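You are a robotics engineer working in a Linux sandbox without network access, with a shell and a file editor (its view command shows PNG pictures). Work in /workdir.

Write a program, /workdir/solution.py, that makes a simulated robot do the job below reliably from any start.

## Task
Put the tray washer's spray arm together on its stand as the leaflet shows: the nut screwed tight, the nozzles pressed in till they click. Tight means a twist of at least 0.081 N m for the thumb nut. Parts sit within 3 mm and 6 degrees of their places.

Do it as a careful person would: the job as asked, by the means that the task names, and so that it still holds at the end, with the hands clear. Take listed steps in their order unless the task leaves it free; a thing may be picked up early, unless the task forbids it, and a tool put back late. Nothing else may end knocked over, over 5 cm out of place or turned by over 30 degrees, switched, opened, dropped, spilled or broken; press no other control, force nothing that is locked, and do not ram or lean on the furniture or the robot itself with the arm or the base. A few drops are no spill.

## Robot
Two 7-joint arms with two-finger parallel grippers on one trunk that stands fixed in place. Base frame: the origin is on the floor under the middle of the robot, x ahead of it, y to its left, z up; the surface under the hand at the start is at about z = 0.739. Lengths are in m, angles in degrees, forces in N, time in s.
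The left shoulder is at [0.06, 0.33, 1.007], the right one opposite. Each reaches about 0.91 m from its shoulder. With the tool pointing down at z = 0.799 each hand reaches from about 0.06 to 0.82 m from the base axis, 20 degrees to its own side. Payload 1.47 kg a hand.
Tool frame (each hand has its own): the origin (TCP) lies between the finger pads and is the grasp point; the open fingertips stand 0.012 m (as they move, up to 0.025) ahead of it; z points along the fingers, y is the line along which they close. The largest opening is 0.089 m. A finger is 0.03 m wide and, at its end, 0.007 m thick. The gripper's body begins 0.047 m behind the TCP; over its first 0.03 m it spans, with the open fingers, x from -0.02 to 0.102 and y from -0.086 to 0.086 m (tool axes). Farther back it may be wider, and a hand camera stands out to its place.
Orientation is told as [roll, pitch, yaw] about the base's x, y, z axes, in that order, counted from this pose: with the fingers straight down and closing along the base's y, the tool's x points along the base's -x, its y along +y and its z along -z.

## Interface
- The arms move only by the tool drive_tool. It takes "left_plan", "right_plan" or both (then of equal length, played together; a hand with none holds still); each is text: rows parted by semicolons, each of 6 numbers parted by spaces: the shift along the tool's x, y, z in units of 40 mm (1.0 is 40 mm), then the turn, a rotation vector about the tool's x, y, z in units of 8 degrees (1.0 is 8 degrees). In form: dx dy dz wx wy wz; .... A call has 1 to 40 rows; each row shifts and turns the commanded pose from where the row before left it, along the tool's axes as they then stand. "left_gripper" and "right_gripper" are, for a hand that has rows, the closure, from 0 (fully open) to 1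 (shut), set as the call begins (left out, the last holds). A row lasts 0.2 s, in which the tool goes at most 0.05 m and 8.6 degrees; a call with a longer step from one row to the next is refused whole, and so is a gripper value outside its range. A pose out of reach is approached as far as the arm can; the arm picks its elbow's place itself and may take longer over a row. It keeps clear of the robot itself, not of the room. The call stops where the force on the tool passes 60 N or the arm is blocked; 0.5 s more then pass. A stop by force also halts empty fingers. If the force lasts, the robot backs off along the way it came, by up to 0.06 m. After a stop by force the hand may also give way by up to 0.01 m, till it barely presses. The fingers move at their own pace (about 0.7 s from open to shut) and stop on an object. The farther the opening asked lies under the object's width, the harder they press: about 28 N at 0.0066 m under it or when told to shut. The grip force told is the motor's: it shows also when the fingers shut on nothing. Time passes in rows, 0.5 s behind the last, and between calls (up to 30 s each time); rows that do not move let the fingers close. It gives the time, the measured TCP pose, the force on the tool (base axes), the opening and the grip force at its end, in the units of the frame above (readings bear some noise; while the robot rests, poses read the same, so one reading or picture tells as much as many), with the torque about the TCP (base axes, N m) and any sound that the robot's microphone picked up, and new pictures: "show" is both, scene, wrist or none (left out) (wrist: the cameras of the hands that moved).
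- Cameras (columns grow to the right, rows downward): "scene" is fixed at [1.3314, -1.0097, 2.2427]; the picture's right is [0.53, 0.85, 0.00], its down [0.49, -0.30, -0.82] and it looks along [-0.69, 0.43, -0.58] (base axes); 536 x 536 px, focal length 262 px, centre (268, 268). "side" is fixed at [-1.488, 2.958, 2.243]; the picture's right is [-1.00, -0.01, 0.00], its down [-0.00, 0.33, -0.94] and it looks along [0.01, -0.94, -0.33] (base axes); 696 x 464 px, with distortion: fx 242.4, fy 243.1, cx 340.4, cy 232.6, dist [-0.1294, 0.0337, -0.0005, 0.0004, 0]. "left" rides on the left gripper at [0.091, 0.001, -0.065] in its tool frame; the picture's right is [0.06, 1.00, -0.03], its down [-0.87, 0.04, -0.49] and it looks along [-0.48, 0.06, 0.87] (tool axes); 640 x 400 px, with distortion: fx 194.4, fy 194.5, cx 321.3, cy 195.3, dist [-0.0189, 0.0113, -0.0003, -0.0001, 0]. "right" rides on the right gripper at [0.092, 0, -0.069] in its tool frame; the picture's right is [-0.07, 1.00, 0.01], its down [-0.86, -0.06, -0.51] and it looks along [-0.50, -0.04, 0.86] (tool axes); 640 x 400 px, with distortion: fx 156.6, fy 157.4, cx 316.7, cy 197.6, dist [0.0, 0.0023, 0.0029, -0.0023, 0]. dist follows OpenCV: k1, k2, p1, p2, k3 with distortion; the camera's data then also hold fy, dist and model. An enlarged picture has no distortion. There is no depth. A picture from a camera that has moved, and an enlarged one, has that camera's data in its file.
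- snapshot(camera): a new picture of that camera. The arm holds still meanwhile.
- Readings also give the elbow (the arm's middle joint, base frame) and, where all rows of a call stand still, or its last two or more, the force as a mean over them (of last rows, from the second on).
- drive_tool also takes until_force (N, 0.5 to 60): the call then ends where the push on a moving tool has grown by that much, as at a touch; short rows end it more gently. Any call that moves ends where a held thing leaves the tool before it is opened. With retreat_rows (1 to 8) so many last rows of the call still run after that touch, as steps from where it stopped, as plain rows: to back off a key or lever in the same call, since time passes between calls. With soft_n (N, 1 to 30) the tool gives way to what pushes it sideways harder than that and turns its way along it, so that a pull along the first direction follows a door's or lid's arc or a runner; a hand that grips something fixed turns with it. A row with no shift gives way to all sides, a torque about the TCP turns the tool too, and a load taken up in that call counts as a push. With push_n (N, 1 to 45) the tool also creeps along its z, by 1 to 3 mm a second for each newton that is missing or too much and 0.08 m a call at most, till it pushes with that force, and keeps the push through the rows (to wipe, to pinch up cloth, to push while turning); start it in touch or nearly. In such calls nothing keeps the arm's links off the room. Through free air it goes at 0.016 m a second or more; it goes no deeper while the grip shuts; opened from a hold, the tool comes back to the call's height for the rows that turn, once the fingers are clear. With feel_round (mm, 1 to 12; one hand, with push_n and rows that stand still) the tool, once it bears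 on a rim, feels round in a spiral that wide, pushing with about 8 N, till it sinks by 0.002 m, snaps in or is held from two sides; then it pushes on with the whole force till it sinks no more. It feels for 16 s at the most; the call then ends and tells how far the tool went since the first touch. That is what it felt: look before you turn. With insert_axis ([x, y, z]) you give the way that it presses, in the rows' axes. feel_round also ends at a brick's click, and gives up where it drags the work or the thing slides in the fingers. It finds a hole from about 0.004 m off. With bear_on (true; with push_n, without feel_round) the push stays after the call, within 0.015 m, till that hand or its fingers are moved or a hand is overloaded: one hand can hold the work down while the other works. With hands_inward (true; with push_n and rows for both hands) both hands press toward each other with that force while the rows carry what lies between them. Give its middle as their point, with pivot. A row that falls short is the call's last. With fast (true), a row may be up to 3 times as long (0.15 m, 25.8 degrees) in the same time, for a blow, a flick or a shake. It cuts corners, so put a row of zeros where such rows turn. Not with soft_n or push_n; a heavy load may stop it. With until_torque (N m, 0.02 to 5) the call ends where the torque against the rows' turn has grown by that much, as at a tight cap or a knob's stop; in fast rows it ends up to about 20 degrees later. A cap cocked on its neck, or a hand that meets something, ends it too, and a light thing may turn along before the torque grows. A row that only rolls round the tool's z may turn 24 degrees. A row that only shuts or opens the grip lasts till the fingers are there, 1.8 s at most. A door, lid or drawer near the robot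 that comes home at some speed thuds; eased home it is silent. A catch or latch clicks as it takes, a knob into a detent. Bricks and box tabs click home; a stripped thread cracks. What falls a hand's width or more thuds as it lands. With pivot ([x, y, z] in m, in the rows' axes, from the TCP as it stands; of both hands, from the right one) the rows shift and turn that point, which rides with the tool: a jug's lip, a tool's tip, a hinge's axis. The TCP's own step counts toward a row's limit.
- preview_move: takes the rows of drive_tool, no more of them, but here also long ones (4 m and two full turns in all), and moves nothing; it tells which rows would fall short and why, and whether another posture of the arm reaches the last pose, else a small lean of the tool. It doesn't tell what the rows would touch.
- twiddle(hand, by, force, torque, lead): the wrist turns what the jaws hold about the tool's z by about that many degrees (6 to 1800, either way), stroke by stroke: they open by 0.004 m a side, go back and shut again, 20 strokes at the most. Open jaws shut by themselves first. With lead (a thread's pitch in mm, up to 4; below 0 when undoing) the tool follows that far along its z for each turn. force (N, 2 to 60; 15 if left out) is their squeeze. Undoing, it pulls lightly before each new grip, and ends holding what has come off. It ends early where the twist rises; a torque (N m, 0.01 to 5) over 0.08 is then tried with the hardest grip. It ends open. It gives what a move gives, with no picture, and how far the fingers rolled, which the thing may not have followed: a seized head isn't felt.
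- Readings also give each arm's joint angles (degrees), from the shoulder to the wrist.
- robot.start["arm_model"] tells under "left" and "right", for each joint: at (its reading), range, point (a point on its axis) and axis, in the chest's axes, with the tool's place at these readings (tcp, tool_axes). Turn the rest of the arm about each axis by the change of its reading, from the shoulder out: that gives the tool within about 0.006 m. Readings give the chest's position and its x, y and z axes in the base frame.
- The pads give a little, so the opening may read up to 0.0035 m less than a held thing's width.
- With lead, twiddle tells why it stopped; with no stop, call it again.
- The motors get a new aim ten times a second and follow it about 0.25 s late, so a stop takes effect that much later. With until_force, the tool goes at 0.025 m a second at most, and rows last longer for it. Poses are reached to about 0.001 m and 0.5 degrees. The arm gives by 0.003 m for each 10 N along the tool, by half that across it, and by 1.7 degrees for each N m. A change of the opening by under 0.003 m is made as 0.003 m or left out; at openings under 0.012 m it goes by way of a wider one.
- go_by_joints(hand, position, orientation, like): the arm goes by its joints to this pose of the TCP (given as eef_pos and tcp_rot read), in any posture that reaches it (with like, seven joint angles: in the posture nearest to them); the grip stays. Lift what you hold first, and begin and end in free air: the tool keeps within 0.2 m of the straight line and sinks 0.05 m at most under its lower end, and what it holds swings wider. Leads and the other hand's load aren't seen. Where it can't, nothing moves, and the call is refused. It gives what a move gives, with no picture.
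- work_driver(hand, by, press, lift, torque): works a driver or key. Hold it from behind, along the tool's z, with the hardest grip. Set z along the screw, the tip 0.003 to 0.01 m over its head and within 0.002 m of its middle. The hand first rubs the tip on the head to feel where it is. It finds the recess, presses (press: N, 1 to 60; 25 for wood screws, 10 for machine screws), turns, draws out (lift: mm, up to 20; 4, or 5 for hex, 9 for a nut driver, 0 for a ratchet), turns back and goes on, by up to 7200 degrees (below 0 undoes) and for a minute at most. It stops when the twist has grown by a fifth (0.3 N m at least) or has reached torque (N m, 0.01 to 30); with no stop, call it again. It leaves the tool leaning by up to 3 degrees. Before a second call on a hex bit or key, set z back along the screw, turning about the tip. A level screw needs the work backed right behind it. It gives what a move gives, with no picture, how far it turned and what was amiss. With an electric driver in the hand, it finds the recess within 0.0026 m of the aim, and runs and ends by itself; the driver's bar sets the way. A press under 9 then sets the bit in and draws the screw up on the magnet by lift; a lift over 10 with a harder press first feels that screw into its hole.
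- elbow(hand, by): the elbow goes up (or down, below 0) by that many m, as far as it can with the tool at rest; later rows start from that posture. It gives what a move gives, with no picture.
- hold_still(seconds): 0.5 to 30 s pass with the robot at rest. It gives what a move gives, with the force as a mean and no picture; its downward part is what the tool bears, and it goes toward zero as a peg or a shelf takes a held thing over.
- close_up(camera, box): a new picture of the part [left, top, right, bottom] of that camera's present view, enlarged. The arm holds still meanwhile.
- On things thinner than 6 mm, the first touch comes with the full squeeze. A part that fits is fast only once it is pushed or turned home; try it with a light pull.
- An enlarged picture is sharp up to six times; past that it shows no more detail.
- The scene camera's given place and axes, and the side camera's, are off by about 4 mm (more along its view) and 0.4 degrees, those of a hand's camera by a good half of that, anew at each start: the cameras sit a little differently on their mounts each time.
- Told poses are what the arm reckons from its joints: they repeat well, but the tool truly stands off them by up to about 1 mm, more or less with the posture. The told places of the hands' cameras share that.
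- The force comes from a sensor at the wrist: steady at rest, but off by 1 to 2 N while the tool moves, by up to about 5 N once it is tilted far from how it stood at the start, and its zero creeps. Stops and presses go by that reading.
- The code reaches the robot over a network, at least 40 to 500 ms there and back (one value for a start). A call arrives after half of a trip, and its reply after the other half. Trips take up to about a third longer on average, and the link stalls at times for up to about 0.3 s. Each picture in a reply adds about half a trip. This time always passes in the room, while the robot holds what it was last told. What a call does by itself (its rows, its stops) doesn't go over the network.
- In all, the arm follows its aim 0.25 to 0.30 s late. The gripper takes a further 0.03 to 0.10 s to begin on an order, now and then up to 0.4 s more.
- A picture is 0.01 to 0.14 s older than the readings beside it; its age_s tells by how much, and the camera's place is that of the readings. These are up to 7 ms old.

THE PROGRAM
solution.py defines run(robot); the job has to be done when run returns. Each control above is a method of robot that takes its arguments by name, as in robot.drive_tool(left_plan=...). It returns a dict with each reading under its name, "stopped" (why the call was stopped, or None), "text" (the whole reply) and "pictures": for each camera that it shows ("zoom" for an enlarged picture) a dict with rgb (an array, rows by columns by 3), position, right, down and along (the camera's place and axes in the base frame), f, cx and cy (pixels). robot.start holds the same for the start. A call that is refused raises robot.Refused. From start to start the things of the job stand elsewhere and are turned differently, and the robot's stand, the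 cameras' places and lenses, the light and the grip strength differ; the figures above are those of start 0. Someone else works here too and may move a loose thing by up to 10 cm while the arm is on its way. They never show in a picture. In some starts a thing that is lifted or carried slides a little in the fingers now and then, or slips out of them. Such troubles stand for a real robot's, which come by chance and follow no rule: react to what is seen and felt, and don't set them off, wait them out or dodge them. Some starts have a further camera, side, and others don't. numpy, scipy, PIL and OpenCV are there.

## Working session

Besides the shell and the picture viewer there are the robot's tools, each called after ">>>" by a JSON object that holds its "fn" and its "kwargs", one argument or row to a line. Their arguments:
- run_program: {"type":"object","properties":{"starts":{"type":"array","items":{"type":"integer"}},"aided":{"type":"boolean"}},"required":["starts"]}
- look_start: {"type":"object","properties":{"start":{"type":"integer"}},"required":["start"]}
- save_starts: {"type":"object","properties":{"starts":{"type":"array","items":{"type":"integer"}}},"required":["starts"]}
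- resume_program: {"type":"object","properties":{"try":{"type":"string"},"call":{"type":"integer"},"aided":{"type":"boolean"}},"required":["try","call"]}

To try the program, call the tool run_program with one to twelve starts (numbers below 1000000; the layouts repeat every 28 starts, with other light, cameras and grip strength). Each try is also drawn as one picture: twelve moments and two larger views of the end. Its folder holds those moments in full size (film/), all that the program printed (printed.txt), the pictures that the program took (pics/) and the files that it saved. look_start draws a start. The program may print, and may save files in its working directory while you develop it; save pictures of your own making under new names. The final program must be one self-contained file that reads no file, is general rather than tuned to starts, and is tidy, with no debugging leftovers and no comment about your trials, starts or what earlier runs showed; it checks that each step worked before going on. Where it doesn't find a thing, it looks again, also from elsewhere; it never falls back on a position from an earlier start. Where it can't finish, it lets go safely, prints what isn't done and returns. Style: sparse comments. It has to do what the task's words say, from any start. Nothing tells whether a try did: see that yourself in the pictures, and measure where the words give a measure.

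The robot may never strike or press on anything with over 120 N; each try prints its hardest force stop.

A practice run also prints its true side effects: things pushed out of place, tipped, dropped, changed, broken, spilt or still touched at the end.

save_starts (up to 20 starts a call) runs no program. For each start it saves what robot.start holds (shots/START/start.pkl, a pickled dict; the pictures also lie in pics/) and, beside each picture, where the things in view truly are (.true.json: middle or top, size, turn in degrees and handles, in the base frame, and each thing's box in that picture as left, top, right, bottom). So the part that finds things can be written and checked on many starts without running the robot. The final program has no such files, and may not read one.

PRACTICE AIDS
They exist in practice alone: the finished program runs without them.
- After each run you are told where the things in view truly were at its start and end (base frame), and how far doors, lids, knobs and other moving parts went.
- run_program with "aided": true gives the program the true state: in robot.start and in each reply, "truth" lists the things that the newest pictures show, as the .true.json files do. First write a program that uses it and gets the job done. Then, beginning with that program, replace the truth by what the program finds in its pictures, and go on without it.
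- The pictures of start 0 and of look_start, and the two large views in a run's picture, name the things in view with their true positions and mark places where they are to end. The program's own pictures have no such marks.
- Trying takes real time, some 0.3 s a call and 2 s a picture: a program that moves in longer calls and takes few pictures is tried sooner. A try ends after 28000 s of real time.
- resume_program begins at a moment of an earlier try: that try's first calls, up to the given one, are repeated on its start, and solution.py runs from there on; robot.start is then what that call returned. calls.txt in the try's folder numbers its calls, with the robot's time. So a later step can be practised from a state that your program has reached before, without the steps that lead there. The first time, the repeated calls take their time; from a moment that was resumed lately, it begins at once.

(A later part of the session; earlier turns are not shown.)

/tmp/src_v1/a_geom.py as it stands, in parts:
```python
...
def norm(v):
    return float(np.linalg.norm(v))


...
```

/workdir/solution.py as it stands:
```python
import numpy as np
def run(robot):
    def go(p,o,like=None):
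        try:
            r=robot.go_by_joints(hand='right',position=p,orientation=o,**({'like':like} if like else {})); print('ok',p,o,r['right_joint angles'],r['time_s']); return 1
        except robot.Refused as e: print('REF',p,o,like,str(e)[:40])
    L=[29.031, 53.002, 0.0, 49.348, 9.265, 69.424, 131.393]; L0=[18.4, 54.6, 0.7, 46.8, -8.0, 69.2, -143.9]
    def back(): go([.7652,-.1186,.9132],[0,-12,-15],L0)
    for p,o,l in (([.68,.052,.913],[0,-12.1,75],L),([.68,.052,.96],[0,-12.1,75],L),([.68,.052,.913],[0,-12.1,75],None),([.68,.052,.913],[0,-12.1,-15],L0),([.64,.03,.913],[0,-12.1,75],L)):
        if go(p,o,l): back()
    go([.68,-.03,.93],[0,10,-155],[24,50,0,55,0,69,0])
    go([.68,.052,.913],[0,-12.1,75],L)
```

>>> {"fn": "resume_program", "kwargs": {
  "try": "018_start1",
  "call": 47
}}

```text
start 1: the program ran to its end; ended at 68 s after 8 calls; force stops 0; side effects: wj keeper is still touched; picture: runs/020_start1/film.png
truly, at the start (base frame, m): spindle stand middle [0.679, 0.051, 0.789], turned -88.0 degrees; black bearing ring middle [0.766, -0.118, 0.744], turned -79.0 degrees; yellow bearing ring middle [0.688, 0.319, 0.744], turned -59.0 degrees; spray arm middle [0.469, 0.272, 0.749], turned -106.0 degrees; red nozzle middle [0.52, -0.231, 0.76], turned 129.0 degrees; blue nozzle middle [0.583, -0.314, 0.76], turned -155.0 degrees; blue nozzle middle [0.551, -0.272, 0.76], turned -169.0 degrees; blue nozzle middle [0.565, -0.198, 0.76], turned -172.0 degrees; blue nozzle middle [0.596, -0.239, 0.76], turned -105.0 degrees; red nozzle middle [0.627, -0.28, 0.76], turned 37.0 degrees; thumb nut middle [0.664, 0.199, 0.747], turned -65.0 degrees; nozzle holder middle [0.574, -0.256, 0.748], turned -53.0 degrees
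truly, at the end (base frame, m): spindle stand middle [0.679, 0.051, 0.789], turned -88.0 degrees; black bearing ring middle [0.764, -0.118, 0.889], turned -79.0 degrees; yellow bearing ring middle [0.688, 0.319, 0.744], turned -59.0 degrees; spray arm middle [0.469, 0.272, 0.749], turned -106.0 degrees; red nozzle middle [0.52, -0.231, 0.76], turned 129.0 degrees; blue nozzle middle [0.583, -0.314, 0.76], turned -155.0 degrees; blue nozzle middle [0.551, -0.272, 0.76], turned -169.0 degrees; blue nozzle middle [0.565, -0.198, 0.76], turned -172.0 degrees; blue nozzle middle [0.596, -0.239, 0.76], turned -105.0 degrees; red nozzle middle [0.627, -0.28, 0.76], turned 37.0 degrees; thumb nut middle [0.664, 0.199, 0.747], turned -65.0 degrees; leaflet middle [0.919, 0.043, 0.878], turned -89.0 degrees; nozzle holder middle [0.574, -0.256, 0.748], turned -53.0 degrees; descaling basin middle [0.891, -0.396, 0.779], turned -85.0 degrees
REF [0.68, 0.052, 0.913] [0, -12.1, 75] [29.031, 53.002, 0.0, 49.348, 9.265, 69.424, 131.393] it found no way there; nothing moved
REF [0.68, 0.052, 0.96] [0, -12.1, 75] [29.031, 53.002, 0.0, 49.348, 9.265, 69.424, 131.393] it found no way there; nothing moved
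REF [0.68, 0.052, 0.913] [0, -12.1, 75] None it found no way there; nothing moved
ok [0.68, 0.052, 0.913] [0, -12.1, -15] [33.6, 54.0, 1.6, 47.3, -11.1, 71.2, -127.6] 66.9
ok [0.7652, -0.1186, 0.9132] [0, -12, -15] [17.4, 53.5, 2.7, 48.8, -9.7, 67.9, -143.3] 68.1
REF [0.64, 0.03, 0.913] [0, -12.1, 75] [29.031, 53.002, 0.0, 49.348, 9.265, 69.424, 131.393] it found no way there; nothing moved
REF [0.68, -0.03, 0.93] [0, 10, -155] [24, 50, 0, 55, 0, 69, 0] it found no way there; nothing moved
REF [0.68, 0.052, 0.913] [0, -12.1, 75] [29.031, 53.002, 0.0, 49.348, 9.265, 69.424, 131.393] it found no way there; nothing moved
```

```bash
cd /workdir && cat > dev/p0.py <<'E'
import numpy as np
from scipy.spatial.transform import Rotation
np.set_printoptions(precision=1,suppress=True)
def run(robot):
    S=dict(robot.start); h='left'
    def P(): return np.array(S[h+'_eef_pos'])
    def mv(d,step=.003,**k):
        R=Rotation.from_euler('xyz',S[h+'_tcp_rot'],degrees=True).as_matrix()@np.diag([-1,1,-1.])
        n=int(max(1,np.ceil(np.linalg.norm(d)/step))); r=np.array(d)@R/.04/n
        o=robot.drive_tool(left_plan=';'.join(['%f %f %f 0 0 0'%tuple(r)]*n),**k); S.update(o)
        print('t%.0f'%S['time_s'],(P()-c)*1e3,S[h+'_tcp_rot'],S[h+'_contact_force'],[l[:150] for l in o['text'].split('\n') if not l.startswith(('left','right','chest','time'))]); return o
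    a=np.array([np.cos(np.radians(69)),np.sin(np.radians(69)),0]); t=np.array([-a[1],a[0],0])
    c=np.array([.6009,-.0921,.8575])+a*.0022
    mv([0,0,0],feel_round=3,push_n=45)
    mv([0,0,0])
    mv([0,0,.003])
    mv([0,0,.003])
E
cp dev/p0.py solution.py
```

```text
(no output)
```

>>> {"fn": "resume_program", "kwargs": {
  "try": "018_start39",
  "call": 166
}}

```text
start 39: the program ran to its end; ended at 356 s after 4 calls; force stops 0; side effects: wj nozzle2 is still touched; picture: runs/021_start39/film.png
truly, at the start (base frame, m): spindle stand middle [0.618, -0.047, 0.795], turned 91.0 degrees; yellow bearing ring middle [0.596, -0.472, 0.753], turned 104.0 degrees; black bearing ring middle [0.644, -0.233, 0.753], turned 50.0 degrees; spray arm middle [0.739, -0.311, 0.757], turned 92.0 degrees; red nozzle middle [0.679, 0.149, 0.767], turned -85.0 degrees; blue nozzle middle [0.728, 0.134, 0.767], turned -9.0 degrees; blue nozzle middle [0.706, 0.241, 0.767], turned 74.0 degrees; blue nozzle middle [0.692, 0.195, 0.767], turned -115.0 degrees; blue nozzle middle [0.742, 0.18, 0.767], turned -179.0 degrees; red nozzle middle [0.755, 0.226, 0.767], turned 74.0 degrees; thumb nut middle [0.556, 0.126, 0.755], turned 50.0 degrees; leaflet middle [0.408, -0.038, 0.873], turned 89.0 degrees; descaling basin middle [0.42, 0.371, 0.789], turned 68.0 degrees; nozzle holder middle [0.717, 0.187, 0.756], turned 74.0 degrees
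truly, at the end (base frame, m): spindle stand middle [0.619, -0.046, 0.795], turned 90.0 degrees; black bearing ring middle [0.619, -0.046, 0.823], turned 81.0 degrees; spray arm middle [0.619, -0.046, 0.809], turned -107.0 degrees; blue nozzle middle [0.606, -0.09, 0.823], turned 173.0 degrees; blue nozzle middle [0.593, -0.134, 0.824], turned -134.0 degrees; thumb nut middle [0.619, -0.046, 0.836], turned 4.0 degrees; leaflet middle [0.408, -0.038, 0.873], turned 89.0 degrees; nozzle holder middle [0.717, 0.187, 0.756], turned 74.0 degrees; citric acid box middle [0.345, -0.588, 0.772], turned 56.0 degrees
t354 [  4.1  -0.7 -13.4] [0.3, -0.5, -110.8] [-0.3, 0.8, 3.6] ['the left tool went since the first touch: [0.0041, 0.0015, -0.0092]', 'heard: snap', 'stopped in row 1 (left hand): it sank and bears again, or is held from two sides; the commanded pose is now the measured one']
t354 [  4.6  -0.9 -13.4] [0.2, -0.6, -110.7] [-1.1, 0.7, 3.7] []
t355 [  4.4  -0.6 -12.2] [0.2, -0.6, -110.8] [0.2, 0.4, 0.0] []
t356 [ 4.5 -0.6 -9.7] [0.3, -0.6, -110.8] [0.1, 0.5, -1.2] []
```

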